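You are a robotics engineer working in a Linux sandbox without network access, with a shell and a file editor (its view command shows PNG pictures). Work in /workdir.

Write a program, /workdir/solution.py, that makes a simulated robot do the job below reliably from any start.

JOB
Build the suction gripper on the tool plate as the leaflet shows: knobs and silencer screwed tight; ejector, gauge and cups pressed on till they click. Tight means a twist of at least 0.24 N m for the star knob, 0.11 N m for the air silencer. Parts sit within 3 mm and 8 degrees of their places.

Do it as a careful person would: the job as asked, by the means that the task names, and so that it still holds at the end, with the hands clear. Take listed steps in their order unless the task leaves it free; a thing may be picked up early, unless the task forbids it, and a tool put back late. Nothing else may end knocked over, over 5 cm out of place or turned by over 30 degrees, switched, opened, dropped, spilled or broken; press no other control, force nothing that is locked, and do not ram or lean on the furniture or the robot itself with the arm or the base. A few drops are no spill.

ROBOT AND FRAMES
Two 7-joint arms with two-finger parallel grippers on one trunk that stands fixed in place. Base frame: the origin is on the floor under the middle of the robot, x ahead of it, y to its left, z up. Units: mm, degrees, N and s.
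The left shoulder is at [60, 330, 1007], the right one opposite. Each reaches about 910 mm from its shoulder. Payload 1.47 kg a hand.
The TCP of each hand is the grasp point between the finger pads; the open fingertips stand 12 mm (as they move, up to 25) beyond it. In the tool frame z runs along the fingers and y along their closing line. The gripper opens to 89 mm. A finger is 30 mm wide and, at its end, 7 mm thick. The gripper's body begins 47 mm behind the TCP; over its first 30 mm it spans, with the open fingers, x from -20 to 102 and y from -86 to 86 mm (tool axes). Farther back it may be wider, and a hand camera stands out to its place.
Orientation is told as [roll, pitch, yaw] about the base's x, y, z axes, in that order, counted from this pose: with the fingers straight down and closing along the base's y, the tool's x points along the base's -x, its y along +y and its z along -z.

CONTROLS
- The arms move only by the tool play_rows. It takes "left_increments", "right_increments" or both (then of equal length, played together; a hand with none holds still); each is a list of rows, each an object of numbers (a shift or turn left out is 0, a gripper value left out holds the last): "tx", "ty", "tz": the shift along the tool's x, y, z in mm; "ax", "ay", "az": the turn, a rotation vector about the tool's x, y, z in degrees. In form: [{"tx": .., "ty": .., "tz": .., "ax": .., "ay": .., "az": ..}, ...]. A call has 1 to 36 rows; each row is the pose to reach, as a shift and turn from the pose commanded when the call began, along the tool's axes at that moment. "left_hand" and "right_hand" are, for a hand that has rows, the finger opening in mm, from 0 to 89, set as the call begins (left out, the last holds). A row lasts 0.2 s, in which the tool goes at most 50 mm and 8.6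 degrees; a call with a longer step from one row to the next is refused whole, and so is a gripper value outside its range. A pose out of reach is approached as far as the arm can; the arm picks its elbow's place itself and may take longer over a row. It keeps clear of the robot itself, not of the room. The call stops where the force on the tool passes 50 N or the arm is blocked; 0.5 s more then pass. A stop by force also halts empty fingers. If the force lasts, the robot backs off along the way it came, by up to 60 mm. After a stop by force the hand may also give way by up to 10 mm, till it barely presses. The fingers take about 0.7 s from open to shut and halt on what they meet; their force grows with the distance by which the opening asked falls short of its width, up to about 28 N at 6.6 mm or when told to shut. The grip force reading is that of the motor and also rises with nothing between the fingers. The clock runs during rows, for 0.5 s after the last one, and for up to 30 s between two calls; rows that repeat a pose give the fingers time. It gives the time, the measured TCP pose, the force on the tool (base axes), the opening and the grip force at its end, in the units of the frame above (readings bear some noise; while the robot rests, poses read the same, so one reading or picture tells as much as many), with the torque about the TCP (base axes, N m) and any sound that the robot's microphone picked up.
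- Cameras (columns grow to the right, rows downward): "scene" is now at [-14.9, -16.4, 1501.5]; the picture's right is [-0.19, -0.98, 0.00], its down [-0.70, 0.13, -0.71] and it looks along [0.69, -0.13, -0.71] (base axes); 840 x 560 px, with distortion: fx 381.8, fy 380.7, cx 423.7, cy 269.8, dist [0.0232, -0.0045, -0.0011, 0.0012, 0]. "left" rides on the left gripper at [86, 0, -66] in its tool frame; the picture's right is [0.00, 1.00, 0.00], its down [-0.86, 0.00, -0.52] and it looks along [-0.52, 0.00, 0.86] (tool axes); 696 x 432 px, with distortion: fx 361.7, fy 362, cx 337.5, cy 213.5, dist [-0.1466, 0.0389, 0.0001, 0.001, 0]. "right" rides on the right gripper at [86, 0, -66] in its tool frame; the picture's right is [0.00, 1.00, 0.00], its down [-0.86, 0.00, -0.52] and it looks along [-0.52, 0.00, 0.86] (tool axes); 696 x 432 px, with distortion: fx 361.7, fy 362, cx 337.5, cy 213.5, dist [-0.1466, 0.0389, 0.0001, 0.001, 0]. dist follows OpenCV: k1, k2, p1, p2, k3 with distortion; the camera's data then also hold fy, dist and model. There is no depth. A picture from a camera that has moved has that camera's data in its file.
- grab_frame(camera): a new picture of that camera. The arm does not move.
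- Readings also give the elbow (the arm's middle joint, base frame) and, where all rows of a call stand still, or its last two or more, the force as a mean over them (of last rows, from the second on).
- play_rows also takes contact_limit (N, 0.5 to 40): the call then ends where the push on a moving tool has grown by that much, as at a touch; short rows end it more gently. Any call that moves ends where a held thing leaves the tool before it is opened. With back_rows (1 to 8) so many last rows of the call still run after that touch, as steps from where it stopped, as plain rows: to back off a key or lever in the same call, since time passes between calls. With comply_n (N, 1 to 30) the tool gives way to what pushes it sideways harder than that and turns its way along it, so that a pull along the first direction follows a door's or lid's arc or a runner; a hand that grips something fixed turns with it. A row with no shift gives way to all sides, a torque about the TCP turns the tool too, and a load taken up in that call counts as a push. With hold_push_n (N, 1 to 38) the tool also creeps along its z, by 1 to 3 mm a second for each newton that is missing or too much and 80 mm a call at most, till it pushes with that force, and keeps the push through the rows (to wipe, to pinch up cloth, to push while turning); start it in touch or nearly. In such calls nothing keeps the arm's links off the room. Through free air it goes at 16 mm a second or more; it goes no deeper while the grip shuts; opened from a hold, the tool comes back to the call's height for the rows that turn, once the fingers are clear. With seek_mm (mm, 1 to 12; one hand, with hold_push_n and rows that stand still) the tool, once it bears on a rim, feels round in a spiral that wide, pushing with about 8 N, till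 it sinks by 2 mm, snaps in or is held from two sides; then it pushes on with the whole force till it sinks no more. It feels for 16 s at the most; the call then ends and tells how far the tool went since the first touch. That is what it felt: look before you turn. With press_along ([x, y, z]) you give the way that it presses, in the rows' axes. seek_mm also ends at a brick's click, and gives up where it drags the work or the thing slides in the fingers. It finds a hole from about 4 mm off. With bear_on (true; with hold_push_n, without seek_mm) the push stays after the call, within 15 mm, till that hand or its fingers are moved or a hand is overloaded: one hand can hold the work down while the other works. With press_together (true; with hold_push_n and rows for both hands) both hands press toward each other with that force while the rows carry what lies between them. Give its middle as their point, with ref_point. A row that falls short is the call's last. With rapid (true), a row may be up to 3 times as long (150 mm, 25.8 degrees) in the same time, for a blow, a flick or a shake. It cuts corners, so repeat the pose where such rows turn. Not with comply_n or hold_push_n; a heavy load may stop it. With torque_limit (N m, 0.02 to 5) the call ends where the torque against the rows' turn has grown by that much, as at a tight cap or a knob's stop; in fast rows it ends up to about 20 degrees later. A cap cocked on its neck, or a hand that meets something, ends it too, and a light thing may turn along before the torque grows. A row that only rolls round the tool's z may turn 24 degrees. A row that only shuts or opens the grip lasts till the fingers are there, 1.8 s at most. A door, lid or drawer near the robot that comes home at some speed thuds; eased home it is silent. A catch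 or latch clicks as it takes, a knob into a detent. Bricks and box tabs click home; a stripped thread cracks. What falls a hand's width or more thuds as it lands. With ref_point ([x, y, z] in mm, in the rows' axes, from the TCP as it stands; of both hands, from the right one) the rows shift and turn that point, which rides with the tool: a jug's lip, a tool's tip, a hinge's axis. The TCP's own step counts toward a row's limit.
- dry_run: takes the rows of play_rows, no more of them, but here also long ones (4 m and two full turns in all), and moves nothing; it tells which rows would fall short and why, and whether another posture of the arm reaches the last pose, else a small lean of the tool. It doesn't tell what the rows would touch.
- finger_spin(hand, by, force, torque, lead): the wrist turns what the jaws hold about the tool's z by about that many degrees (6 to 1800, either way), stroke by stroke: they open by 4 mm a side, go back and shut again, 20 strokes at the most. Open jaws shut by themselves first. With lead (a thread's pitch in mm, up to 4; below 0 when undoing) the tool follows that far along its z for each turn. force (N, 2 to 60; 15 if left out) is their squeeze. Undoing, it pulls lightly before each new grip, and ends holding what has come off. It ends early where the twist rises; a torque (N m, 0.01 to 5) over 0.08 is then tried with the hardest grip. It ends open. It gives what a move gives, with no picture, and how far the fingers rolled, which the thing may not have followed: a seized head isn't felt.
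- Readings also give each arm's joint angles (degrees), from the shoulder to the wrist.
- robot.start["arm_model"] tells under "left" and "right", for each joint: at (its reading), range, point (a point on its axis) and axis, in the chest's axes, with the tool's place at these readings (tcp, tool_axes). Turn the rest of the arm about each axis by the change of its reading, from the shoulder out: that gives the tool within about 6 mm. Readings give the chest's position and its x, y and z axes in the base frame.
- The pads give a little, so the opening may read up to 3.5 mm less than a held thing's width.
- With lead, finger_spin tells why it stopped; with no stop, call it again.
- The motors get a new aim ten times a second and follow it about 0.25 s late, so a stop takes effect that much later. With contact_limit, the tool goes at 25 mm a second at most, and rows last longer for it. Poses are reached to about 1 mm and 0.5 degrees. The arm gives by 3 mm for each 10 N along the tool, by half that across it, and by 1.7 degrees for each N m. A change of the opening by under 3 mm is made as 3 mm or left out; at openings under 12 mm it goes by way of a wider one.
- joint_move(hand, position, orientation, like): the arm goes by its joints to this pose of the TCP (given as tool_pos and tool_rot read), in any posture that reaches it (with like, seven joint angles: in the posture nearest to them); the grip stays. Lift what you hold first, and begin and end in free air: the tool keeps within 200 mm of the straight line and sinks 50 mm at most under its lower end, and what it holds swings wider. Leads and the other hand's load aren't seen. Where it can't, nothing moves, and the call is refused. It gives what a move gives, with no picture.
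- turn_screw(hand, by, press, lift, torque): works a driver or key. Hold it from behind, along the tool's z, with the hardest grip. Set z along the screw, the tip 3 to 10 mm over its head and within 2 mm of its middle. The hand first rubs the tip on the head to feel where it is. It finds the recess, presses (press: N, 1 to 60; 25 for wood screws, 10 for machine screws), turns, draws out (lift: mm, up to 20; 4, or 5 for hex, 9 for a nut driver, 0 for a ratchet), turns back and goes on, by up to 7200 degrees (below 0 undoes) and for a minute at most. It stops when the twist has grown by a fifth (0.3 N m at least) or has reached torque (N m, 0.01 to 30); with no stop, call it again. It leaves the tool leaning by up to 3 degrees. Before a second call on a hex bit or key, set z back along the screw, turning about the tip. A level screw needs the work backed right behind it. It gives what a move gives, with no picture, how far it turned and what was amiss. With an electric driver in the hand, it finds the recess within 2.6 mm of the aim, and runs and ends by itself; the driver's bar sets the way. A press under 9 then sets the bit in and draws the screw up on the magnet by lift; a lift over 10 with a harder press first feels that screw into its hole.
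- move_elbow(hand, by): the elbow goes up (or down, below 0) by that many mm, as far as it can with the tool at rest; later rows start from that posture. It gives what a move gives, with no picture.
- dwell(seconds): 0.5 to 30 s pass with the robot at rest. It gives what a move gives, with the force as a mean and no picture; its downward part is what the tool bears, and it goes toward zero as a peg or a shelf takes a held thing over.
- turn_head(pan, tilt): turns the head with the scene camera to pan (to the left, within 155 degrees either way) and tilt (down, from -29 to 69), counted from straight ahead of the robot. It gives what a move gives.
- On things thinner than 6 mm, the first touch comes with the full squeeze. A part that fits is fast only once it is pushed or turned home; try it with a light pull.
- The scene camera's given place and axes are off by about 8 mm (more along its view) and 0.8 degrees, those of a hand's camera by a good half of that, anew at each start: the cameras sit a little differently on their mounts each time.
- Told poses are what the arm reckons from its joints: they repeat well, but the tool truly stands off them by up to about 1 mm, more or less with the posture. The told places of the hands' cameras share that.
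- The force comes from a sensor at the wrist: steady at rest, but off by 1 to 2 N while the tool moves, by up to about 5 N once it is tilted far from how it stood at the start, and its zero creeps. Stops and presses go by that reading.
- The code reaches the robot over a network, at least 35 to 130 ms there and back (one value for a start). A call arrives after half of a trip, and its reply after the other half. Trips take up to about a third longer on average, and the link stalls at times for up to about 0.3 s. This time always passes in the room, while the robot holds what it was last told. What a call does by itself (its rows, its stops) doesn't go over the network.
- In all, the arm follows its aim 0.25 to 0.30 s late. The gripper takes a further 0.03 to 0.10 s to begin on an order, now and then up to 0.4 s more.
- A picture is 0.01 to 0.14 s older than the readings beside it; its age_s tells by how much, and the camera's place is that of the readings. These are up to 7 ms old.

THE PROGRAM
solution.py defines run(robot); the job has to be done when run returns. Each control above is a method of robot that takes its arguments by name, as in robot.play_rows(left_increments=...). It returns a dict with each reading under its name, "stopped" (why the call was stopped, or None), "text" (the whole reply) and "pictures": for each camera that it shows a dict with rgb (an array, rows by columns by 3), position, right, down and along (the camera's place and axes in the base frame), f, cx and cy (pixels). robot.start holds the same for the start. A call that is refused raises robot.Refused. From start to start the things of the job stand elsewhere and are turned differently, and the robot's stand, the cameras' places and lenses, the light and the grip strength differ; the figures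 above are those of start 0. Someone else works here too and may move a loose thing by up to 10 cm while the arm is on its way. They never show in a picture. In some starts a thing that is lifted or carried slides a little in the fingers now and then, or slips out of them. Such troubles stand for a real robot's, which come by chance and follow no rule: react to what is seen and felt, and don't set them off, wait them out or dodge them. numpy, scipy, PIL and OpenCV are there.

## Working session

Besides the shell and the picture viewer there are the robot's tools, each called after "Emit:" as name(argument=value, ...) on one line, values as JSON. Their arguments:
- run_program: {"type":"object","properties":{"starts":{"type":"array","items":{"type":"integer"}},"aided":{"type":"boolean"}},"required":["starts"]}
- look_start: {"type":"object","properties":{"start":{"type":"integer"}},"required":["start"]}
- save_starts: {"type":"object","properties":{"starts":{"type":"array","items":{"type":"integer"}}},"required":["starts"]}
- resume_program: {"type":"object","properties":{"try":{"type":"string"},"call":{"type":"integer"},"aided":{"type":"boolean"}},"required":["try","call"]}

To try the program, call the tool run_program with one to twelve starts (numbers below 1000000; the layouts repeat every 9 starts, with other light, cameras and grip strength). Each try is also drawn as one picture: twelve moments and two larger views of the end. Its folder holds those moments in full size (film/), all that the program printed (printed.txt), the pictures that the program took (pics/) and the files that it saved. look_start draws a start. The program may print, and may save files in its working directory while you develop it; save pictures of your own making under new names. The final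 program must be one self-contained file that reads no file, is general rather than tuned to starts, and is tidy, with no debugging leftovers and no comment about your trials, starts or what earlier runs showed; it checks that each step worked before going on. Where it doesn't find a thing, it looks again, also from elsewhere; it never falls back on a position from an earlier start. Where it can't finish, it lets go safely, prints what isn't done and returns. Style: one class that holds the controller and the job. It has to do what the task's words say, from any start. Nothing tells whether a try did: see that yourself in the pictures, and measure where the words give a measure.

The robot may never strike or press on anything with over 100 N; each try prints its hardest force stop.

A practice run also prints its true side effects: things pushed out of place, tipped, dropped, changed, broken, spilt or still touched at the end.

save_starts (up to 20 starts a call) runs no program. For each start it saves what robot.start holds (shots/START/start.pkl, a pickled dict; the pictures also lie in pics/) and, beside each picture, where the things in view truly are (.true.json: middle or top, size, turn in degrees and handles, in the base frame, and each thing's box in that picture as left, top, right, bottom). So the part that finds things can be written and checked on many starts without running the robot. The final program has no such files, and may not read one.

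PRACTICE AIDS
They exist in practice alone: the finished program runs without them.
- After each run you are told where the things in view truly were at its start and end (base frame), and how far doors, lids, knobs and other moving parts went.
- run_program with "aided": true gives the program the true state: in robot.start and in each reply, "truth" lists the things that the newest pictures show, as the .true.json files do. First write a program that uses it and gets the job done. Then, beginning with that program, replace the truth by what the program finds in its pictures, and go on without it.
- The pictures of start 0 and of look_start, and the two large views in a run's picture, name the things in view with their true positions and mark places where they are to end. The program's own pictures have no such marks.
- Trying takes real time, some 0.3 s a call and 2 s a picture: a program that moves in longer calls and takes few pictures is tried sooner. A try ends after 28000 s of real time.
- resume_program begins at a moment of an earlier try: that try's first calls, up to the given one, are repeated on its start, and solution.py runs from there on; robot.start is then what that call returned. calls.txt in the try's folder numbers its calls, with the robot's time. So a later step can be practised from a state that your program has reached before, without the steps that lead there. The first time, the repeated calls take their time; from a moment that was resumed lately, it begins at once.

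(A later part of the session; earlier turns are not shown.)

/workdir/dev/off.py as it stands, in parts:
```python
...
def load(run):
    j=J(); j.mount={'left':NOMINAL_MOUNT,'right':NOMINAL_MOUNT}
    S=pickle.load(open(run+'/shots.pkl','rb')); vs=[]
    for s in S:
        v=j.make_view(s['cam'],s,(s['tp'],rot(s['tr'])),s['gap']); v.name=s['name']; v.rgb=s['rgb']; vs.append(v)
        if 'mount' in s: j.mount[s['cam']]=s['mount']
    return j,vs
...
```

```bash
cd /workdir && cat src/c_vision.py
```

```text
    # ---------------------------------------------------------------- seeing

    def look(self, hand):
        """Takes a picture with a hand's camera."""
        shot = self.robot.grab_frame(camera=hand)["pictures"][hand]
        return self.make_view(hand, shot, self.tool(hand), self.gap(hand))

    @staticmethod
    def make_view(hand, shot, tool, gap):
        image = shot["rgb"].astype(np.float32)
        pixels = image[::4, ::4].reshape(-1, 3)
        grey = pixels.mean(axis=1)
        plain = (grey > 0.6 * np.percentile(grey, 70)) & (np.ptp(pixels, axis=1) < 0.35 * grey)
        image /= np.median(pixels[plain] if plain.sum() > 100 else pixels, axis=0) + 1e-3
        matrix = np.array([[shot["f"], 0, shot["cx"]], [0, shot.get("fy", shot["f"]), shot["cy"]], [0, 0, 1.0]])
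        return SimpleNamespace(hand=hand, image=image, matrix=matrix, tool=tool, gap=gap, scores={},
                               lens=np.array(shot.get("dist", [0] * 5), float))

    @staticmethod
    def score(view, paint):
        if paint not in view.scores:
            view.scores[paint] = PAINTS[paint][0](*np.moveaxis(view.image, 2, 0), view.image.mean(axis=2))
        return view.scores[paint]

    def camera(self, view):
        return chain(view.tool, self.mount[view.hand])

    @staticmethod
    def flatten(camera, points):
        """Where points appear to an ideal pinhole camera."""
        local = (points - camera[0]) @ camera[1]
        return local[:, :2] / np.maximum(local[:, 2:], 5.0)

    @staticmethod
    def pixels(view, flat):
        k1, k2, p1, p2, k3 = view.lens
        x, y = flat.T
        r2 = x * x + y * y
        gain = 1 + np.minimum(r2, 2.5) * (k1 + np.minimum(r2, 2.5) * (k2 + r2 * k3))
        bent = np.c_[x * gain + 2 * p1 * x * y + p2 * (r2 + 2 * x * x),
                     y * gain + p1 * (r2 + 2 * y * y) + 2 * p2 * x * y]
        return bent * np.diag(view.matrix)[:2] + view.matrix[:2, 2]

    def on_level(self, view, pixels, height):
        """Where the rays through some pixels meet a level plane."""
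        flat = cv2.undistortPointsIter(np.array(pixels, float).reshape(-1, 1, 2), view.matrix, view.lens,
                                       None, None, (cv2.TERM_CRITERIA_COUNT, 20, 0)).reshape(-1, 2)
        origin, axes = self.camera(view)
        rays = np.c_[flat, np.ones(len(flat))] @ axes.T
        return origin + rays * ((height - origin[2]) / np.minimum(rays[:, 2], -0.05))[:, None]

    @staticmethod
    def finger_boxes(gap):
        """The two fingers as convex pieces in the tool frame."""
        tip = fingertip(gap)
        return [box((-wide, wide), (side * gap / 2, side * (gap / 2 + thick)), (tip - back, tip - front))
                for side in (1, -1) for wide, thick, front, back in ((15, 7, 0, 18), (15, 12, 18, 40), (19, 24, 40, 62))]

    def cover(self, view, pieces, margin):
        """A mask of the pixels that convex pieces (in the base frame) cover."""
        mask = np.zeros(view.image.shape[:2], np.uint8)
        for piece in pieces:
            hull = cv2.convexHull(self.flatten(self.camera(view), piece).astype(np.float32))[:, 0]
            steps = np.linspace(0, 1, 6, endpoint=False)[:, None]
            rim = (hull[:, None] + steps * (np.roll(hull, -1, axis=0) - hull)[:, None]).reshape(-1, 2)
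            cv2.fillPoly(mask, [np.clip(self.pixels(view, rim), -5000, 5000).round().astype(np.int32)], 1)
        return cv2.dilate(mask, np.ones((2 * margin + 1,) * 2, np.uint8)) > 0

    def blind(self, view, others=()):
        """The pixels hidden by the fingers and by other things, given as (name, pose)."""
        pieces = [placed(view.tool, piece) for piece in self.finger_boxes(view.gap)]
        pieces += [placed(pose, points) for name, pose in others
                   for points, _, role in MODELS[name] if role != "mark"]
        return self.cover(view, pieces, 2)

    def outline(self, view, name, pose):
        """Samples on a model's edges: model points, their pixels, outward normals and paints."""
        camera = self.camera(view)
        model = MODELS[name]
        flats = [self.flatten(camera, placed(pose, points)) for points, _, _ in model]
        orders = [cv2.convexHull(flat.astype(np.float32), returnPoints=False)[:, 0] for flat in flats]
        hulls = [flat[order] for flat, order in zip(flats, orders)]
        sides = [np.roll(hull, -1, axis=0) - hull for hull in hulls]
        lengths = [np.linalg.norm(side, axis=1) + 1e-12 for side in sides]
        outward = [side[:, ::-1] * (1, -1) / length[:, None] for side, length in zip(sides, lengths)]
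        focal = view.matrix[0, 0]
        samples = []
        for index, (points, paint, role) in enumerate(model):
            if paint is None:
                continue
            ends = np.cumsum(lengths[index])
            count = int(np.clip(ends[-1] * focal / 3, 12, 240))
            along = (np.arange(count) + 0.5) / count * ends[-1]
            edge = np.searchsorted(ends, along)
            share = (1 - (ends[edge] - along) / lengths[index][edge])[:, None]
            first, second = points[orders[index]][edge], points[np.roll(orders[index], -1)][edge]
            spots = first + share * (second - first)
            flat = self.flatten(camera, placed(pose, spots))
            shown = np.ones(count, bool)
            for other, (_, _, other_role) in enumerate(model):
                if other != index and (other_role == "screen" or other_role == role == "body"):
                    outside = ((flat[:, None] - hulls[other]) * outward[other]).sum(axis=2).max(axis=1)
                    shown &= outside * focal > (2.0 if other_role == "screen" else 0.3)
            at = self.pixels(view, flat)
            normal = outward[index][edge]
            tangent = self.pixels(view, flat + 1e-3 * normal[:, ::-1] * (-1, 1)) - at
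            normal = tangent[:, ::-1] * (1, -1) / np.linalg.norm(tangent, axis=1)[:, None]
            samples.append((spots[shown], at[shown], normal[shown], paint))
        return samples

    def edges(self, view, name, pose, blind, reach):
        """Finds the picture's edge within reach pixels of each visible sample of a model."""
        height, width = blind.shape

        def visible(at):
            column, row = at.round().astype(int).T
            inside = (column > 3) & (column < width - 4) & (row > 3) & (row < height - 4)
            return inside & ~blind[np.clip(row, 0, height - 1), np.clip(column, 0, width - 1)]

        steps = np.arange(-reach - 1, reach + 1.01, 0.5)
        found, total = [np.zeros((0, 7))], 0
        for spots, at, normal, paint in self.outline(view, name, pose):
            keep = visible(at)
            spots, at, normal = spots[keep], at[keep], normal[keep]
            total += len(at)
            if not len(at):
                continue
            line = at[:, None] + steps[:, None] * normal[:, None]
            across = (normal[:, ::-1] * (-1, 1))[:, None]
            profile = np.mean([map_coordinates(self.score(view, paint), np.moveaxis(line + k * across, 2, 0)[::-1],
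                                               order=1, mode="nearest") for k in (-1, 0, 1)], axis=0)
            fall = gaussian_filter1d(profile[:, :-2] - profile[:, 2:], 1.0, axis=1)
            peak = 1 + np.argmax(fall[:, 1:-1] * (1 - 0.3 * (steps[2:-2] / reach) ** 2), axis=1)
            before, top, after = (fall[np.arange(len(at)), peak + k] for k in (-1, 0, 1))
            offset = steps[peak + 1] + np.clip(0.25 * (before - after) / np.minimum(before - 2 * top + after, -1e-9),
                                               -0.5, 0.5)
            edge = at + offset[:, None] * normal
            good = (top > 0.03) & (np.abs(offset) < reach) & visible(edge)
            found.append(np.c_[spots, edge, normal][good])
        return np.vstack(found), total

    def misfit(self, view, camera, pose, found):
        at = self.pixels(view, self.flatten(camera, placed(pose, found[:, :3])))
        return ((at - found[:, 3:5]) * found[:, 5:]).sum(axis=1)

    @staticmethod
    def solve(residual, start, slack, scale):
        """Robust Gauss-Newton fit; slack holds the prior deviation of each unknown (0: fixed)."""
        free = np.flatnonzero(slack)
        values = np.array(start, float)
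        for _ in range(4):
            errors = residual(values)
            slopes = np.array([(residual(values + 0.01 * np.eye(len(values))[k]) - errors) / 0.01 for k in free]).T
            weights = 1 / (1 + (errors / scale) ** 2) ** 2
            prior = np.asarray(slack, float)[free] ** -2
            normal = slopes.T @ (weights[:, None] * slopes) + np.diag(prior)
            values[free] -= np.linalg.solve(normal, slopes.T @ (weights * errors) + prior * values[free])
        return values

    def fit(self, view, name, guess, slack, others=(), reach=8):
        """Fits a model's pose to a picture; slack is (x, y, z, roll, pitch, yaw) in its own axes.

        The result holds the pose, the share of its visible outline that lies on an edge in the
        picture, and the number of visible samples.
        """
        blind = self.blind(view, others)
        camera = self.camera(view)

        def moved(values):
            return chain(guess, (values[:3], turn(values[3:])))

        values = np.zeros(6)
        for span in [span for span in (24, 16, 12, 8, 5, 3) if span <= reach] + [2.5]:
            found, total = self.edges(view, name, moved(values), blind, span)
            if len(found) < 8:
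                return SimpleNamespace(pose=guess, support=0.0, seen=total, found=found)
            values = self.solve(lambda v: self.misfit(view, camera, moved(v), found), values, slack, span / 2)
        support = np.sum(np.abs(self.misfit(view, camera, moved(values), found)) < 1.2) / total
        return SimpleNamespace(pose=moved(values), support=float(support), seen=total, found=found)

    def patches(self, view, paint):
        """Contours of the patches of one paint, each with a flag for being cut off by fingers or frame."""
        blind = self.blind(view)
        blind[:2], blind[-2:], blind[:, :2], blind[:, -2:] = True, True, True, True
        score = cv2.GaussianBlur(self.score(view, paint), (0, 0), 1.0)
        if paint == "light":
            score = score - cv2.morphologyEx(score, cv2.MORPH_OPEN, np.ones((101, 101), np.uint8))
        mask = ((score > PAINTS[paint][1]) & ~blind).astype(np.uint8)
        near = cv2.dilate(blind.astype(np.uint8), np.ones((3, 3), np.uint8))
        contours = cv2.findContours(mask, cv2.RETR_LIST, cv2.CHAIN_APPROX_NONE)[0]
        return [(contour[:, 0], bool(near[contour[:, 0, 1], contour[:, 0, 0]].any()))
                for contour in contours if cv2.contourArea(contour, oriented=True) < -40]

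    @staticmethod
    def rectangle(points):
        """Middle, length, width and bearing of the smallest rectangle round level points."""
        middle, (first, second), angle = cv2.minAreaRect(points[:, :2].astype(np.float32))
        return np.array(middle), max(first, second), min(first, second), angle + (90 if second > first else 0)

    def paint_at(self, view, paint, points):
        at = self.pixels(view, self.flatten(self.camera(view), np.atleast_2d(points)))
        return map_coordinates(self.score(view, paint), at.T[::-1], order=1, mode="constant")

    def spot_plate(self, view):
        """The tool plate in a picture, by its black frame and red mark; None if it isn't there."""
        origin = self.camera(view)[0]
        best = None
        for contour, cut in self.patches(view, "dark"):
            middle, length, width, angle = self.rectangle(self.on_level(view, contour, origin[2] - 100))
            if cut or not 2.2 < length / max(width, 1e-3) < 3.2 or not 15 < length < 130:
                continue
            top = origin + (np.r_[middle, origin[2] - 100] - origin) * 97.5 / length
            for yaw in (angle - 90, angle + 90):
                guess = upright(top - UP * FRAME_HEIGHT / 2, yaw)
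                if self.paint_at(view, "red", placed(guess, [0, -57, 0]))[0] > 0.2:
                    fit = self.fit(view, "plate", guess, (10, 10, 10, 0.5, 0.5, 5), reach=8)
                    if fit.support > (best.support if best else 0.55):
                        best = fit
        return best

    def fit_loose(self, view, name, guess, reach=8):
        """Fits a part that stands on the bench."""
        turning = 10 if name in ("ejector", "arm", "knob") else 0
        guesses = [guess]
        if name == "knob":
            guesses = [chain(guess, upright([0, 0, 0], yaw)) for yaw in (0, 13, 26, 39)]
        return max((self.fit(view, name, each, (8, 8, 0.3, 0, 0, turning), reach=reach) for each in guesses),
                   key=lambda fit: fit.support)

    def spot(self, view, name):
        """Poses of the parts of one kind that stand on the bench in a picture."""
        part = PARTS[name]
        level = self.bench + part.height * (1 if part.paint == "light" else 0.75)
        poses = []
        for contour, cut in self.patches(view, part.paint):
            rim = self.on_level(view, contour, level)
            middle, length, width, angle = self.rectangle(rim)
            area = cv2.contourArea(rim[:, :2].astype(np.float32))
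            if not 0.6 < area / part.area < 3.2 or (cut and name == "arm" and length < 215):
                continue
            guess = upright(np.r_[middle, self.bench], wrap(angle, 180) if name in ("ejector", "arm") else 0)
            if name == "ejector":
                ends = self.paint_at(view, "red", placed(guess, [[45, 0, 26], [-45, 0, 26]]))
                guess = chain(guess, upright([0, 0, 0], 180 * int(ends[1] > ends[0])))
                guess = chain(guess, upright([3.5, 0, 0]))
            fit = self.fit_loose(view, name, guess)
            if fit.support > 0.7 and fit.seen >= 20 and self.clear_of_plate(fit.pose[0]):
                poses.append(fit.pose)
        return poses

    def clear_of_plate(self, point):
        x, y, _ = np.abs(placed(inverse(self.plate), point))
        return x > 90 or y > 68

    def calibrate(self, hand, sightings):
        """Finds the camera's true mount and the plate's pose from several views of the plate."""
        start = upright(np.mean([fit.pose[0] for _, fit in sightings], axis=0), yaw_of(sightings[0][1].pose))

        def unpack(values):
            return (chain(start, upright(values[:3], values[3])),
                    chain(NOMINAL_MOUNT, (values[4:7], turn(values[7:]))))

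        def residual(values):
            plate, mount = unpack(values)
            return np.concatenate([self.misfit(view, chain(view.tool, mount), plate, fit.found)
                                   for view, fit in sightings])

        values = np.zeros(10)
        for scale in (30, 5, 1):
            values = self.solve(residual, values, (30, 30, 30, 5, 3, 3, 4, 0.2, 0.2, 0.2), scale)
        self.plate, self.mount[hand] = unpack(values)
        self.bench = self.plate[0][2] - PLATE_HEIGHT
        return float(np.median(np.abs(residual(values))))
```

```bash
cd /workdir && cat dev/mk.sh dev/x_common.py dev/x1.py dev/off.py dev/t1.py dev/mont.py; ls runs; ls dev
```

```text
cd /workdir; cat src/a_head.py src/b_motion.py src/c_vision.py dev/x_common.py dev/$1.py > solution.py

import pickle
np.set_printoptions(precision=2,suppress=True,linewidth=170)
class X(GripperBuilder):
    shots=[]
    def look(self,hand):
        shot = self.robot.grab_frame(camera=hand)["pictures"][hand]
        rec=dict(shot,cam=hand,name='',tp=self.tool(hand)[0],tr=self.state[hand+'_tool_rot'],gap=self.gap(hand),mount=self.mount[hand]); self.shots.append(rec)
        return self.make_view(hand, shot, self.tool(hand), self.gap(hand))
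    def save(self): pickle.dump(self.shots,open('shots.pkl','wb'))
    def show(self,h,tag=''):
        l=self.state; extra=[x for x in l['text'].split('\n') if not x.startswith(('t:','left_','right_','chest','head','left joints','right joints'))]
        part=chain(self.tool(h),self.held[h])[0] if self.held[h] is not None else self.tool(h)[0]
        print(tag,'part',part,'dev',self.tool(h)[0]-self.aim[h][0],'F',self.force(h),'T',self.torque(h),'gap',self.gap(h),l[h+'_grip_force'],[e[:110] for e in extra])
    def cal(self,h):
        s=SIDE[h]; sg=[]
        for p,phi,th in (([660,s*100,960],-20*s,31),([640,-20,880],0,35),([700,20*s-20,900],-80*s,45),([620,-20,900],-25*s,15),([670,-20,900],-25*s,50)):
            self.move(h,(np.array(p,float),lean(phi,th)),rest=2); v=self.look(h); f=self.spot_plate(v)
            if f: sg.append((v,f))
        print('cal',h,len(sg),self.calibrate(h,sg),self.plate[0],yaw_of(self.plate))
    def gpose(self,point,heading,tilt,width):
        R=lean(heading,tilt); fw=np.array([np.cos(np.radians(heading)),np.sin(np.radians(heading)),0])
        return np.array(point,float)-2*fw-R@[-15,0,fingertip(width)],R
    def xpick(self,name,xy,heading,tilt,off=0):
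        part=PARTS[name]; h=part.hand
        g=self.gpose([*xy,self.bench+part.low],heading,tilt,part.width); back=g[1][:,0]*[1,1,0]
        self.move(h,(np.r_[self.aim[h][0][:2],940],self.aim[h][1]),(np.r_[g[0][:2]-20*back[:2],940],g[1]),shifted(g,UP*(130 if name=='arm' else 75)-30*back),gap=89,rest=2)
        v=self.look(h); c=self.spot(v,name)
        if not c: c=[self.fit_loose(v,name,upright([*xy,self.bench])).pose]
        pose=min(c,key=lambda p:np.linalg.norm(p[0][:2]-xy))
        if name in('arm','ejector'): heading=heading+wrap(yaw_of(pose)-heading,180)
        g=self.gpose(placed(pose,[off,0,part.low]),heading,tilt,part.width)
        self.move(h,shifted(g,UP*45),gap=part.width+14); self.settle(h,shifted(g,UP*30))
        self.move(h,shifted(self.aim[h],-UP*30),step=5,contact_limit=6); self.show(h,'down')
        self.set_gap(h,0); self.held[h]=chain(inverse(self.tool(h)),pose); self.held[h][0][1]=0 ; self.show(h,'shut')
        self.move(h,shifted(g,UP*40),step=15,rest=3); self.show(h,'lifted')
        return pose,heading
    def inhand(self,name,slack=(3,1,3,1,3,1)):
        h=PARTS[name].hand; v=self.look(h); g=chain(v.tool,self.held[h]); f=self.fit(v,name,g,slack)
        d=chain(inverse(g),f.pose); print('  inhand',name,f.pose[0]-g[0],turn_between(g[1],f.pose[1]),'sup %.2f n %d'%(f.support,f.seen)); return v,f
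    def tool_for(self,h,pose): return chain(pose,inverse(self.held[h]))
def run(robot):
    j=X(robot); j.take_posture(); h='left'
    try:
        j.cal(h)
        j.xpick('ejector',[710,353],-83,40); j.inhand('ejector')
        tgt=chain(j.plate,upright([0,0,0],-90)); T=j.tool_for(h,tgt)
        j.move(h,shifted(j.aim[h],UP*90),shifted(T,UP*90),shifted(T,UP*30+[0,25,0]),rest=2); v,f=j.inhand('ejector')
        p=j.fit(v,'plate',j.plate,(1,1,1,0,0,.3),others=[('ejector',f.pose)],reach=5); print('plate',p.pose[0],yaw_of(p.pose),p.support,p.seen)
        j.settle(h,shifted(T,UP*12)); j.show(h,'above')
        for i in range(11):
            j.move(h,shifted(j.aim[h],-UP*2),rest=2); j.show(h,'push')
            if j.force(h)[2]>32: break
        j.move(h,shifted(T,UP*0),rest=1); j.show(h,'back')
        j.move(h,shifted(T,UP*2),rest=2); j.show(h,'pull')
        j.move(h,shifted(T,UP*0),rest=1);
        j.set_gap(h,42); j.held[h]=None; j.move(h,shifted(T,UP*60),rest=2,gap=None); v=j.look(h)
        f=j.fit(v,'ejector',tgt,(2,2,2,1,1,1)); print('ej',f.pose[0],yaw_of(f.pose),tilt_of(f.pose),f.support)
        j.xpick('arm',[673,124],30,25); j.inhand('arm')
        tgt=chain(j.plate,upright([-70,0,0],-90)); T=j.tool_for(h,tgt)
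        j.move(h,shifted(j.aim[h],UP*70),shifted(T,UP*65),shifted(T,UP*45+[-35,0,0]),rest=2); v,f=j.inhand('arm')
        p=j.fit(v,'plate',j.plate,(1,1,1,0,0,.3),others=[('arm',f.pose),('ejector',chain(j.plate,upright([0,0,0],-90)))],reach=5); print('plate',p.pose[0],yaw_of(p.pose),p.support,p.seen)
        j.settle(h,shifted(T,UP*32)); j.show(h,'above')
        for i in range(12):
            j.move(h,shifted(j.aim[h],-UP*3),rest=2); j.show(h,'push')
            if j.force(h)[2]>12: break
        j.set_gap(h,44); j.held[h]=None; j.move(h,shifted(T,UP*80),rest=2,gap=None); v=j.look(h)
        f=j.fit(v,'arm',tgt,(2,2,2,1,1,1)); print('arm',f.pose[0],yaw_of(f.pose),tilt_of(f.pose),f.support)
    finally: j.save()
import sys,pickle,json,glob,time; sys.path.insert(0,'/workdir/dev')
from mont import mont
src=open('/workdir/src/a_head.py').read()+"\nclass J:\n"+open('/workdir/src/c_vision.py').read()
exec(src)
np.set_printoptions(precision=2,suppress=True,linewidth=170)
def rot(rpy): return Rotation.from_euler('xyz', rpy, degrees=True).as_matrix() @ np.diag([-1.,1,-1])
def load(run):
    j=J(); j.mount={'left':NOMINAL_MOUNT,'right':NOMINAL_MOUNT}
    S=pickle.load(open(run+'/shots.pkl','rb')); vs=[]
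    for s in S:
        v=j.make_view(s['cam'],s,(s['tp'],rot(s['tr'])),s['gap']); v.name=s['name']; v.rgb=s['rgb']; vs.append(v)
        if 'mount' in s: j.mount[s['cam']]=s['mount']
    return j,vs
def draw(j,v,items,sc=2):
    im=cv2.resize(np.clip(v.image*150,0,255).astype(np.uint8),None,fx=sc,fy=sc,interpolation=cv2.INTER_CUBIC)
    bl=j.blind(v)
    for name,pose in items:
        for sp,at,n,p in j.outline(v,name,pose):
            for a in at:
                x,y=((a+.5)*sc-.5).round().astype(int)
                if 0<=x<im.shape[1] and 0<=y<im.shape[0]: cv2.circle(im,(int(x),int(y)),1 if sc>2 else 0,(0,255,255) if bl[y//sc,x//sc] else (255,0,255),-1)
    return im
from off import *
for st in (0,5,7,8):
    j,vs=load(f'/workdir/runs/005_start{st}')
    for h in ('left','right'):
        t=time.time()
        sg=[(v,j.spot_plate(v)) for v in vs if v.hand==h and v.name=='plate']
        print(st,h,[f and round(f.support,2) for v,f in sg],end=' ')
        r=j.calibrate(h,[(v,f) for v,f in sg if f]); print('res %.2f'%r,j.plate[0],'%.2f'%yaw_of(j.plate),j.mount[h][0],'%.1fs'%(time.time()-t))
        for name,part in PARTS.items():
            if part.hand!=h: continue
            G=[]
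            for v in vs:
                if v.hand==h and v.name in('survey','parts','plate'):
                    for p in j.spot(v,name):
                        for g in G:
                            if np.linalg.norm(g[0][:2]-p[0][:2])<10: g.append(np.r_[p[0],yaw_of(p)]); break
                        else: G.append([np.r_[p[0],yaw_of(p)]])
            print('   ',name,'; '.join('%s n%d sd%s'%(np.mean(g,0)[[0,1,3]].round(1),len(g),np.std(g,0)[:2].round(1)) for g in G))
import sys,pickle,numpy as np,cv2
def mont(ims,fn,cols=2,scale=1.0,flip=False):
    ims=[np.ascontiguousarray(i[::-1,::-1]) if flip else i for i in ims]
    ims=[cv2.resize(i,None,fx=scale,fy=scale,interpolation=cv2.INTER_CUBIC if scale>1 else cv2.INTER_AREA) for i in ims]
    h=max(i.shape[0] for i in ims); w=max(i.shape[1] for i in ims)
    rows=(len(ims)+cols-1)//cols
    W=np.zeros((rows*h,cols*w,3),np.uint8)
    for k,i in enumerate(ims):
        if i.ndim==2: i=np.dstack([i]*3)
        W[(k//cols)*h:(k//cols)*h+i.shape[0],(k%cols)*w:(k%cols)*w+i.shape[1]]=i
    cv2.imwrite(fn,W[:,:,::-1])
if __name__=='__main__':
    S=pickle.load(open(sys.argv[1]+'/shots.pkl','rb'))
    idx=eval(sys.argv[2]); cols=int(sys.argv[3]); sc=float(sys.argv[4]); flip=len(sys.argv)>5
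    mont([S[i]['rgb'] for i in idx],'/workdir/pics/m.png',cols,sc,flip)
002_start0
003_start1
004_start0
005_start0
005_start5
005_start7
005_start8
006_start0
007_start0
ba.py
ba1.py
ba2.py
base.py
cal.pkl
col.py
e1.py
e2.py
e3.py
e4.py
geo.py
mk.sh
mont.py
off.py
t1.py
x1.py
x_common.py
```

View /workdir/start0/pics/000_scene.png

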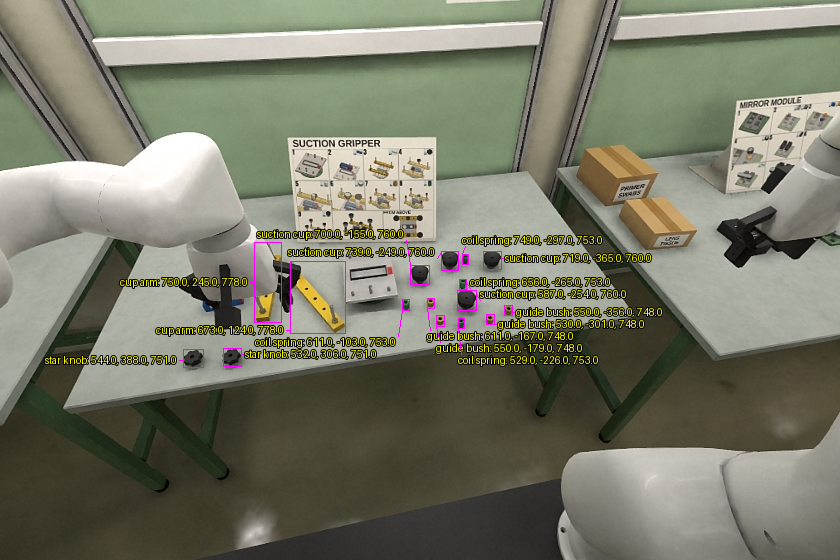

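```bash
cd /workdir && ls runs/007_start0 runs/007_start0/* | head -80; cat runs/007_start0/printed.txt; ls shots/0 shots/0/pics; python3 -c "
import json
d=json.load(open('shots/0/pics/000_scene.true.json')) if False else None
"; cat shots/0/pics/*scene*.true.json | head -c 5000
```

```text
runs/007_start0/calls.txt
runs/007_start0/film.png
runs/007_start0/printed.txt
runs/007_start0/shots.pkl
runs/007_start0/solution.py

runs/007_start0:
calls.txt
film
film.png
pics
printed.txt
shots.pkl
solution.py

runs/007_start0/film:
00_0s.png
01_14s.png
02_19s.png
03_31s.png
04_38s.png
05_50s.png
06_56s.png
07_68s.png
08_73s.png
09_89s.png
10_95s.png
11_106s.png

runs/007_start0/pics:
000_left.json
000_left.png
000_right.json
000_right.png
000_scene.json
000_scene.png
004_left.json
004_left.png
006_left.json
006_left.png
009_left.json
009_left.png
011_left.json
011_left.png
014_left.json
014_left.png
016_left.json
016_left.png
027_left.json
027_left.png
030_left.json
030_left.png
055_left.json
055_left.png
058_left.json
058_left.png
068_left.json
068_left.png
071_left.json
071_left.png
093_left.json
093_left.png
cal left 5 0.1899559272038464 [709.63 -20.21 784.55] 0.055588088546505224
down part [709.2 358.6 777.1] dev [-0.   -0.36 -0.69] F [-0.5  0.   0.2] T [ 0.05 -0.06  0.05] gap 42.1 0.1 []
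shut part [709.82 352.65 740.47] dev [-0.1  -0.06  0.21] F [-0.6 -0.1  0.1] T [ 0.04 -0.04  0.04] gap 28.1 28.0 []
lifted part [709.68 352.48 780.32] dev [-0.4  -0.21 -0.15] F [-0.5  0.2 -1.1] T [ 0.03 -0.05  0.04] gap 28.1 27.9 []
  inhand ejector [-0.21  0.63  1.02] [2.03 0.13 0.01] sup 0.99 n 170
  inhand ejector [-0.14  0.93  1.08] [ 2.91 -0.08  0.01] sup 0.99 n 169
plate [709.31 -20.45 784.89] 0.11816001042573661 0.9494163424124513 257
above part [708.96 -20.16 796.25] dev [-0.16 -0.29 -0.21] F [-0.5 -0.3 -0.8] T [ 0.12 -0.05  0.05] gap 28.1 28.2 []
push part [709.06 -20.26 794.35] dev [-0.06 -0.39 -0.11] F [-0.4 -0.2 -1. ] T [ 0.07 -0.05  0.03] gap 28.1 28.1 []
push part [708.96 -20.56 792.25] dev [-0.16 -0.69 -0.21] F [-0.5 -0.2 -1.1] T [ 0.07 -0.06  0.05] gap 28.1 28.1 []
push part [708.96 -19.96 790.55] dev [-0.16 -0.09  0.09] F [-0.7  0.  -1. ] T [ 0.07 -0.09  0.07] gap 28.1 28.2 []
push part [709.46 -19.96 788.35] dev [ 0.34 -0.09 -0.11] F [-0.7 -0.2 -0.7] T [ 0.09 -0.1   0.08] gap 28.1 28.5 []
push part [709.4  -20.13 786.76] dev [ 0.34 -0.19  0.29] F [-0.5  0.   0.1] T [ 0.05 -0.05  0.06] gap 28.1 28.5 []
push part [709.55 -20.2  786.67] dev [ 0.54 -0.19  2.19] F [-1.1  0.4  3.3] T [ 0.09 -0.01  0.05] gap 28.1 28.2 []
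push part [709.51 -20.16 786.68] dev [ 0.44 -0.09  4.19] F [-0.3 -0.2  5.3] T [0.12 0.   0.08] gap 28.1 28.5 []
push part [709.71 -20.26 786.58] dev [ 0.64 -0.19  6.09] F [-0.4 -0.2  7.6] T [0.16 0.05 0.06] gap 28.1 27.6 []
push part [709.81 -20.43 786.6 ] dev [ 0.74 -0.29  8.09] F [-1.5  0.7 10.1] T [0.16 0.09 0.06] gap 28.1 27.8 []
push part [710.06 -20.73 786.5 ] dev [ 0.94 -0.59  9.99] F [-2.6  1.3 12.4] T [0.19 0.12 0.03] gap 28.1 27.4 []
push part [710.15 -20.79 786.51] dev [ 1.04 -0.59 11.99] F [-4.   2.2 14.9] T [0.17 0.14 0.01] gap 28.1 27.7 []
back part [709.81 -20.63 786.6 ] dev [ 0.08 -0.29  2.03] F [ 0.1 -0.2  2.9] T [ 0.02 -0.04  0.06] gap 28.1 27.5 []
pull part [709.81 -20.56 786.68] dev [ 0.08 -0.29  0.13] F [-0.5 -0.1  0.8] T [-0.01 -0.08  0.07] gap 28.1 27.6 []
ej [709.6  -20.9  787.71] -89.67981244977588 1.4766316974294436 0.8009049773755657
down part [675.1 124.1 771.3] dev [0.49 0.26 0.82] F [-0.4  0.1  0. ] T [-0.02 -0.06 -0.01] gap 43.9 0.0 []
shut part [673.32 123.4  740.23] dev [0.39 0.46 0.52] F [-1.   0.5 -0.1] T [ 0.    0.03 -0.09] gap 29.9 28.4 []
lifted part [673.1  122.93 780.54] dev [ 0.27 -0.33  0.5 ] F [-0.1  0.2 -3.6] T [ 0.   -0.05 -0.01] gap 29.9 27.7 []
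  inhand arm [ 0.07 -0.2   0.87] [ 0.25  0.06 -0.03] sup 0.97 n 145
  inhand arm [-0.39  0.13  0.8 ] [ 0.06  0.15 -0.  ] sup 0.97 n 147
plate [710.07 -20.47 784.22] 0.03430281619072601 0.9156626506024096 249
above part [640.25 -20.24 815.64] dev [ 0.12  0.1  -0.86] F [-0.5  0.1 -3.5] T [-0.03 -0.08  0.02] gap 29.9 27.6 []
push part [640.15 -20.69 813.84] dev [ 0.02 -0.4   0.34] F [-0.7 -0.2 -3.5] T [ 0.01 -0.1   0.05] gap 29.9 28.3 []
push part [640.15 -20.74 810.64] dev [ 0.02 -0.4   0.14] F [-0.3 -0.1 -3.5] T [ 0.   -0.03  0.02] gap 29.9 27.7 []
push part [639.65 -20.14 807.64] dev [-0.48  0.2   0.14] F [-0.5  0.  -3.3] T [-0.01 -0.07  0.03] gap 29.9 28.3 []
push part [639.55 -20.14 804.44] dev [-0.58  0.2  -0.06] F [-0.4  0.1 -3.3] T [-0.01 -0.07  0.02] gap 29.9 28.0 []
push part [639.65 -20.54 801.54] dev [-0.48 -0.2   0.04] F [-0.7 -0.2 -3.3] T [ 0.02 -0.1   0.04] gap 29.9 27.8 []
push part [639.55 -20.64 798.54] dev [-0.58 -0.3   0.04] F [-0.5  0.  -3.2] T [ 0.   -0.08  0.04] gap 29.9 27.3 []
push part [639.75 -20.64 795.44] dev [-0.38 -0.3  -0.06] F [-0.2  0.  -3.5] T [-0.01 -0.03  0.01] gap 29.9 27.8 []
push part [639.85 -19.94 792.24] dev [-0.28  0.4  -0.26] F [-0.3  0.1 -3.2] T [ 0.   -0.05  0.02] gap 29.9 27.9 []
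push part [639.85 -20.14 789.34] dev [-0.28  0.2  -0.16] F [-0.6 -0.3 -3.3] T [ 0.03 -0.09  0.04] gap 29.9 28.0 []
push part [640.05 -20.64 786.54] dev [-0.08 -0.3   0.04] F [-0.3 -0.5 -3.2] T [ 0.06 -0.05  0.02] gap 29.9 28.4 []
push part [639.85 -20.7  785.23] dev [0. 0. 0.] F [-1.8  0.6  1.4] T [0.15 0.02 0.13] gap 29.9 28.1 []
push part [639.85 -20.6  785.23] dev [0.  0.1 3. ] F [-1.9 -0.2  5.7] T [0.14 0.04 0.02] gap 29.9 27.6 []
arm [639.83 -20.09 785.69] -90.02398051735516 0.2150634226555079 0.9392712550607287
shots/0:
pics
start.pkl

shots/0/pics:
000_left.json
000_left.png
000_left.true.json
000_right.json
000_right.png
000_right.true.json
000_scene.json
000_scene.png
000_scene.true.json
{"time_s": 0.0, "things": [{"name": "cup arm", "centre": [673.0, 124.0, 778.0], "size": [230.0, 30.0, 75.0], "yaw": 30.0, "tilt": 0, "foot_top_z": [740.0, 815.0], "box": [290, 261, 345, 333]}, {"name": "guide bush", "centre": [611.0, -167.0, 748.0], "size": [19.0, 19.0, 16.0], "yaw": 86.0, "tilt": 0, "foot_top_z": [740.0, 756.0], "box": [427, 298, 434, 308]}, {"name": "coil spring", "centre": [611.0, -103.0, 753.0], "size": [17.0, 17.0, 26.0], "yaw": 106.0, "tilt": 0, "foot_top_z": [740.0, 766.0], "box": [402, 299, 409, 310]}, {"name": "guide bush", "centre": [550.0, -179.0, 748.0], "size": [19.0, 19.0, 16.0], "yaw": 103.0, "tilt": 0, "foot_top_z": [740.0, 756.0], "box": [436, 315, 444, 326]}, {"name": "coil spring", "centre": [529.0, -226.0, 753.0], "size": [17.0, 17.0, 26.0], "yaw": 95.0, "tilt": 0, "foot_top_z": [740.0, 766.0], "box": [458, 318, 464, 328]}, {"name": "cup arm", "centre": [750.0, 245.0, 778.0], "size": [230.0, 30.0, 75.0], "yaw": -3.0, "tilt": 0, "foot_top_z": [740.0, 815.0], "box": [254, 242, 281, 322]}, {"name": "guide bush", "centre": [530.0, -301.0, 748.0],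 "size": [19.0, 19.0, 16.0], "yaw": 67.0, "tilt": 0, "foot_top_z": [740.0, 756.0], "box": [486, 314, 494, 324]}, {"name": "coil spring", "centre": [656.0, -265.0, 753.0], "size": [17.0, 17.0, 26.0], "yaw": 64.0, "tilt": 0, "foot_top_z": [740.0, 766.0], "box": [459, 279, 466, 289]}, {"name": "guide bush", "centre": [550.0, -356.0, 748.0], "size": [19.0, 19.0, 16.0], "yaw": 119.0, "tilt": 0, "foot_top_z": [740.0, 756.0], "box": [504, 305, 512, 315]}, {"name": "coil spring", "centre": [749.0, -297.0, 753.0], "size": [17.0, 17.0, 26.0], "yaw": 79.0, "tilt": 0, "foot_top_z": [740.0, 766.0], "box": [462, 254, 468, 264]}, {"name": "star knob", "centre": [532.0, 306.0, 751.0], "size": [35.0, 35.0, 22.0], "yaw": 61.0, "tilt": 0, "foot_top_z": [740.0, 762.0], "box": [223, 348, 241, 366]}, {"name": "suction cup", "centre": [739.0, -249.0, 760.0], "size": [45.0, 45.0, 40.0], "yaw": 88.0, "tilt": 0, "foot_top_z": [740.0, 780.0], "box": [441, 251, 458, 270]}, {"name": "suction cup", "centre": [587.0, -254.0, 760.0], "size": [45.0, 45.0, 40.0], "yaw": 85.0, "tilt": 0, "foot_top_z": [740.0, 780.0], "box": [457, 290, 476, 310]}, {"name": "star knob", "centre": [544.0, 388.0, 751.0], "size": [35.0, 35.0, 22.0], "yaw": 120.0, "tilt": 0, "foot_top_z": [740.0, 762.0], "box": [183, 349, 203, 367]}, {"name": "suction cup", "centre": [700.0, -155.0, 760.0], "size": [45.0, 45.0, 40.0], "yaw": 113.0, "tilt": 0, "foot_top_z": [740.0, 780.0], "box": [410, 265, 429, 284]}, {"name": "suction cup", "centre": [719.0, -365.0, 760.0], "size": [45.0, 45.0, 40.0], "yaw": 117.0, "tilt": 0, "foot_top_z": [740.0, 780.0], "box": [483, 251, 501, 269]}]}
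```

```bash
cd /workdir && ls -la pics | head -50; cat dev/geo.py; cat runs/007_start0/calls.txt | head -30
```

```text
total 5968
drwxr-xr-x 2 agent agent    4096 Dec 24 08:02 .
drwxr-xr-x 8 agent agent    4096 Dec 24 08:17 ..
-rw-r--r-- 1 agent agent 2637158 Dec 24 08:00 all_scene.png
-rw-r--r-- 1 agent agent  963805 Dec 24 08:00 leaf0.png
-rw-r--r-- 1 agent agent 1008635 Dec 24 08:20 m.png
-rw-r--r-- 1 agent agent 1482890 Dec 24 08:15 m1.png
import numpy as np,cv2,pickle
def K(p): return np.array([[p['f'],0,p['cx']],[0,p['fy'],p['cy']],[0,0,1.]])
def Rc(p): return np.array([p['right'],p['down'],p['along']],float).T
def ray(p,uv):
    x=cv2.undistortPointsIter(np.array(uv,float).reshape(-1,1,2),K(p),np.array(p['dist'],float),None,None,(3,50,1e-9)).reshape(-1,2)
    r=np.c_[x,np.ones(len(x))]@Rc(p).T
    return r/np.linalg.norm(r,axis=1)[:,None]
def onz(p,uv,z):
    r=ray(p,uv); o=np.array(p['position']); return o+r*((z-o[2])/r[:,2])[:,None]
def tri(obs):
    A=np.zeros((3,3));b=np.zeros(3)
    for p,uv in obs:
        r=ray(p,uv)[0];M=np.eye(3)-np.outer(r,r);A+=M;b+=M@p['position']
    return np.linalg.solve(A,b)
def proj(p,X):
    X=(np.array(X,float).reshape(-1,3)-p['position'])@Rc(p)
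    return cv2.projectPoints(X,np.zeros(3),np.zeros(3),K(p),np.array(p['dist'],float))[0].reshape(-1,2)
1 6.0 s play_rows
2 8.6 s play_rows
3 8.7 s grab_frame
4 10.7 s play_rows
5 10.8 s grab_frame
6 14.2 s play_rows
7 14.3 s grab_frame
8 17.2 s play_rows
9 17.2 s grab_frame
10 19.5 s play_rows
11 19.5 s grab_frame
12 24.1 s play_rows
13 24.1 s grab_frame
14 25.1 s play_rows
15 26.1 s play_rows
16 27.1 s play_rows
17 28.1 s play_rows
18 29.1 s play_rows
19 30.8 s play_rows
20 32.0 s play_rows
21 33.8 s play_rows
22 33.9 s grab_frame
23 38.1 s play_rows
24 38.1 s grab_frame
25 39.6 s play_rows
26 40.6 s play_rows
27 41.6 s play_rows
28 42.6 s play_rows
29 43.7 s play_rows
30 44.9 s play_rows
```

View /workdir/pics/leaf0.png

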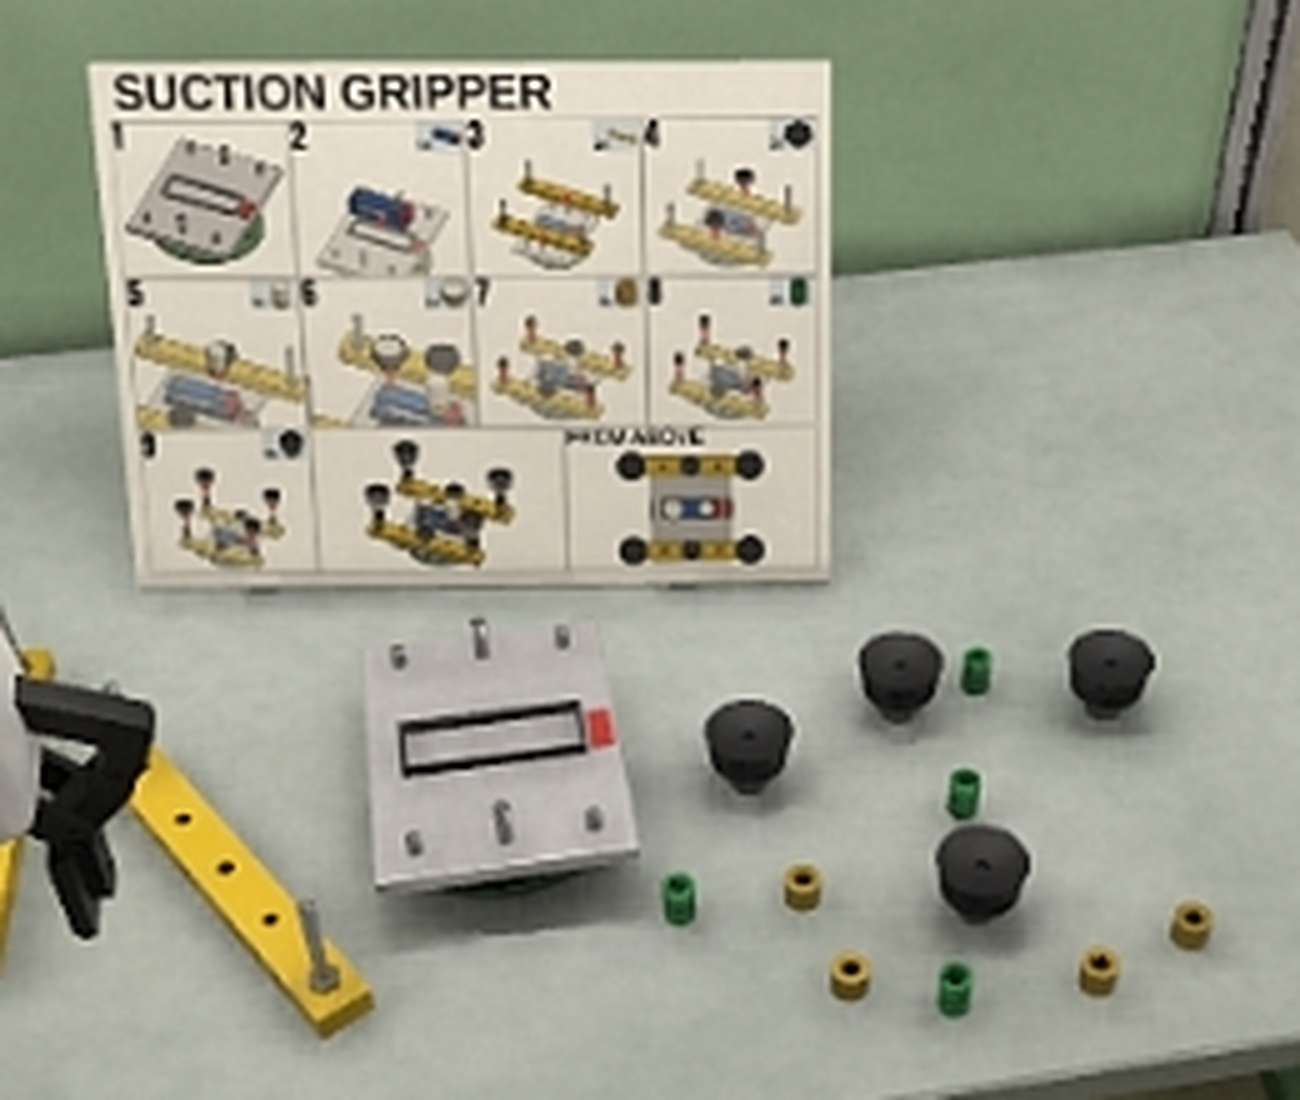

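```bash
cd /workdir && python3 - <<'E'
import pickle,json,glob
s=pickle.load(open('shots/0/start.pkl','rb'))
print(s.keys()); print(s['text'][:1500]); 
for j in s['arm_model']['left']['joints'] if 'joints' in s['arm_model']['left'] else s['arm_model']['left']: print(j)
for k in range(9):
    T={}
    for f in glob.glob(f'shots/{k}/pics/*.true.json'):
        for t in json.load(open(f))['things']: T[(t['name'],tuple(t['centre']))]=t['yaw']
    print(k,'; '.join('%s %d,%d@%d'%(n.split()[-1],c[0],c[1],y) for (n,c),y in sorted(T.items())))
E
```

```text
dict_keys(['stopped', 'text', 't', 'left_tool_pos', 'left_tool_rot', 'left_ft_force', 'left_wrist_torque', 'left_finger_gap', 'left_grip_force', 'left_joint angles', 'left_elbow', 'right_tool_pos', 'right_tool_rot', 'right_ft_force', 'right_wrist_torque', 'right_finger_gap', 'right_grip_force', 'right_joint angles', 'right_elbow', 'chest position', 'chest axes', 'head pan, tilt', 'pictures', 'arm_model'])
t: 0.0
left_tool_pos: [431.7, 165.9, 1019.9]
left_tool_rot: [0.0, 0.0, 0.0]
left_ft_force: [0.0, 0.0, 0.0]
left_wrist_torque: [0.0, 0.0, 0.0]
left_finger_gap: 88.9
left_grip_force: 0.0
left_joint angles: [39.4, -14.2, -14.1, 122.6, -3.6, 71.3, -153.1]
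left_elbow: [51.1, 354.0, 1304.2]
right_tool_pos: [324.0, -631.2, 1101.2]
right_tool_rot: [0.0, 0.0, 0.0]
right_ft_force: [0.0, 0.0, 0.0]
right_wrist_torque: [0.0, 0.0, 0.0]
right_finger_gap: 88.9
right_grip_force: 0.1
right_joint angles: [-9.5, -18.1, -32.5, 110.1, -9.6, 85.4, 140.1]
right_elbow: [7.0, -350.1, 1299.0]
chest position: [0.1, -0.2, 1007.1]
chest axes: [[1.0, 0.0, 0.0], [0.0, 1.0, 0.0], [0.0, 0.0, 1.0]]
head pan, tilt: [-10.7, 45.1]
at
range
point
axis
slides
tcp
tool_axes
0 spring 529,-226@95; spring 611,-103@106; spring 656,-265@64; spring 749,-297@79; arm 673,124@30; arm 750,245@-3; bush 530,-301@67; bush 550,-356@119; bush 550,-179@103; bush 611,-167@86; knob 532,306@61; knob 544,388@120; cup 587,-254@85; cup 700,-155@113; cup 719,-365@117; cup 739,-249@88
1 spring 582,-286@59; spring 629,-289@124; spring 638,-204@57; spring 649,-334@53; arm 674,128@-29; arm 791,247@-3; bush 525,-154@55; bush 555,-216@66; bush 638,-148@60; bush 673,-405@111; knob 568,319@109; knob 578,243@89; cup 717,-162@63; cup 734,-355@100; cup 735,-250@101; cup 800,-220@90
2 spring 522,-304@69; spring 623,-261@111; spring 693,-228@82; spring 753,-376@102; arm 666,237@2; arm 671,156@14; bush 527,-222@58; bush 571,-281@111; bush 578,-388@58; bush 694,-169@74; knob 542,355@79; knob 626,320@74; cup 591,-127@127; cup 730,-290@100; cup 780,-210@112; cup 824,-325@72
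3 spring 519,-382@54; spring 532,-236@113; spring 564,-301@117; spring 676,-184@75; arm 702,125@12; arm 736,249@9; bush 513,-282@71; bush 535,-188@98; bush 588,-189@64; bush 678,-453@68; knob 544,235@56; knob 564,421@114; cup 704,-334@87; cup 735,-236@92; cup 738,-155@64; cup 787,-345@97
4 spring 555,-143@67; spring 599,-352@65; spring 621,-211@121; spring 648,-318@74; arm 732,144@-4; arm 828,246@5; bush 512,-328@95; bush 593,-146@100; bush 597,-285@106; bush 625,-95@120; knob 521,332@87; knob 594,269@121; cup 697,-255@80; cup 698,-154@94; cup 740,-358@77; cup 786,-200@91
5 spring 563,-114@82; spring 629,-267@100; spring 631,-429@93; spring 743,-263@54; arm 674,141@17; arm 681,245@-4; bush 530,-284@58; bush 571,-378@96; bush 573,-273@56; bush 585,-191@103; knob 544,335@95; knob 576,396@74; cup 690,-347@93; cup 712,-161@108; cup 765,-359@61; cup 817,-121@107
6 spring 531,-65@50; spring 549,-166@88; spring 555,-278@118; spring 702,-203@84; arm 638,132@-10; arm 731,219@1; bush 539,-372@72; bush 584,-204@116; bush 599,-76@63; bush 653,-142@79; knob 533,296@118; knob 716,285@77; cup 701,-258@90; cup 715,-147@103; cup 743,-343@70; cup 804,-239@107
7 spring 568,-310@59; spring 575,-205@118; spring 602,-255@76; spring 725,-136@92; arm 696,241@2; arm 719,122@18; bush 525,-281@100; bush 561,-352@80; bush 570,-157@74; bush 638,-168@74; knob 584,390@106; knob 598,329@74; cup 687,-273@80; cup 701,-368@116; cup 705,-203@91; cup 773,-221@92
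8 spring 522,-223@57; spring 564,-337@75; spring 643,-145@80; spring 648,-326@86; arm 686,136@16; arm 701,243@2; bush 520,-269@82; bush 543,-136@80; bush 558,-273@108; bush 686,-364@101; knob 525,259@69; knob 580,396@84; cup 584,-196@78; cup 690,-251@108; cup 744,-144@82; cup 785,-309@56
```

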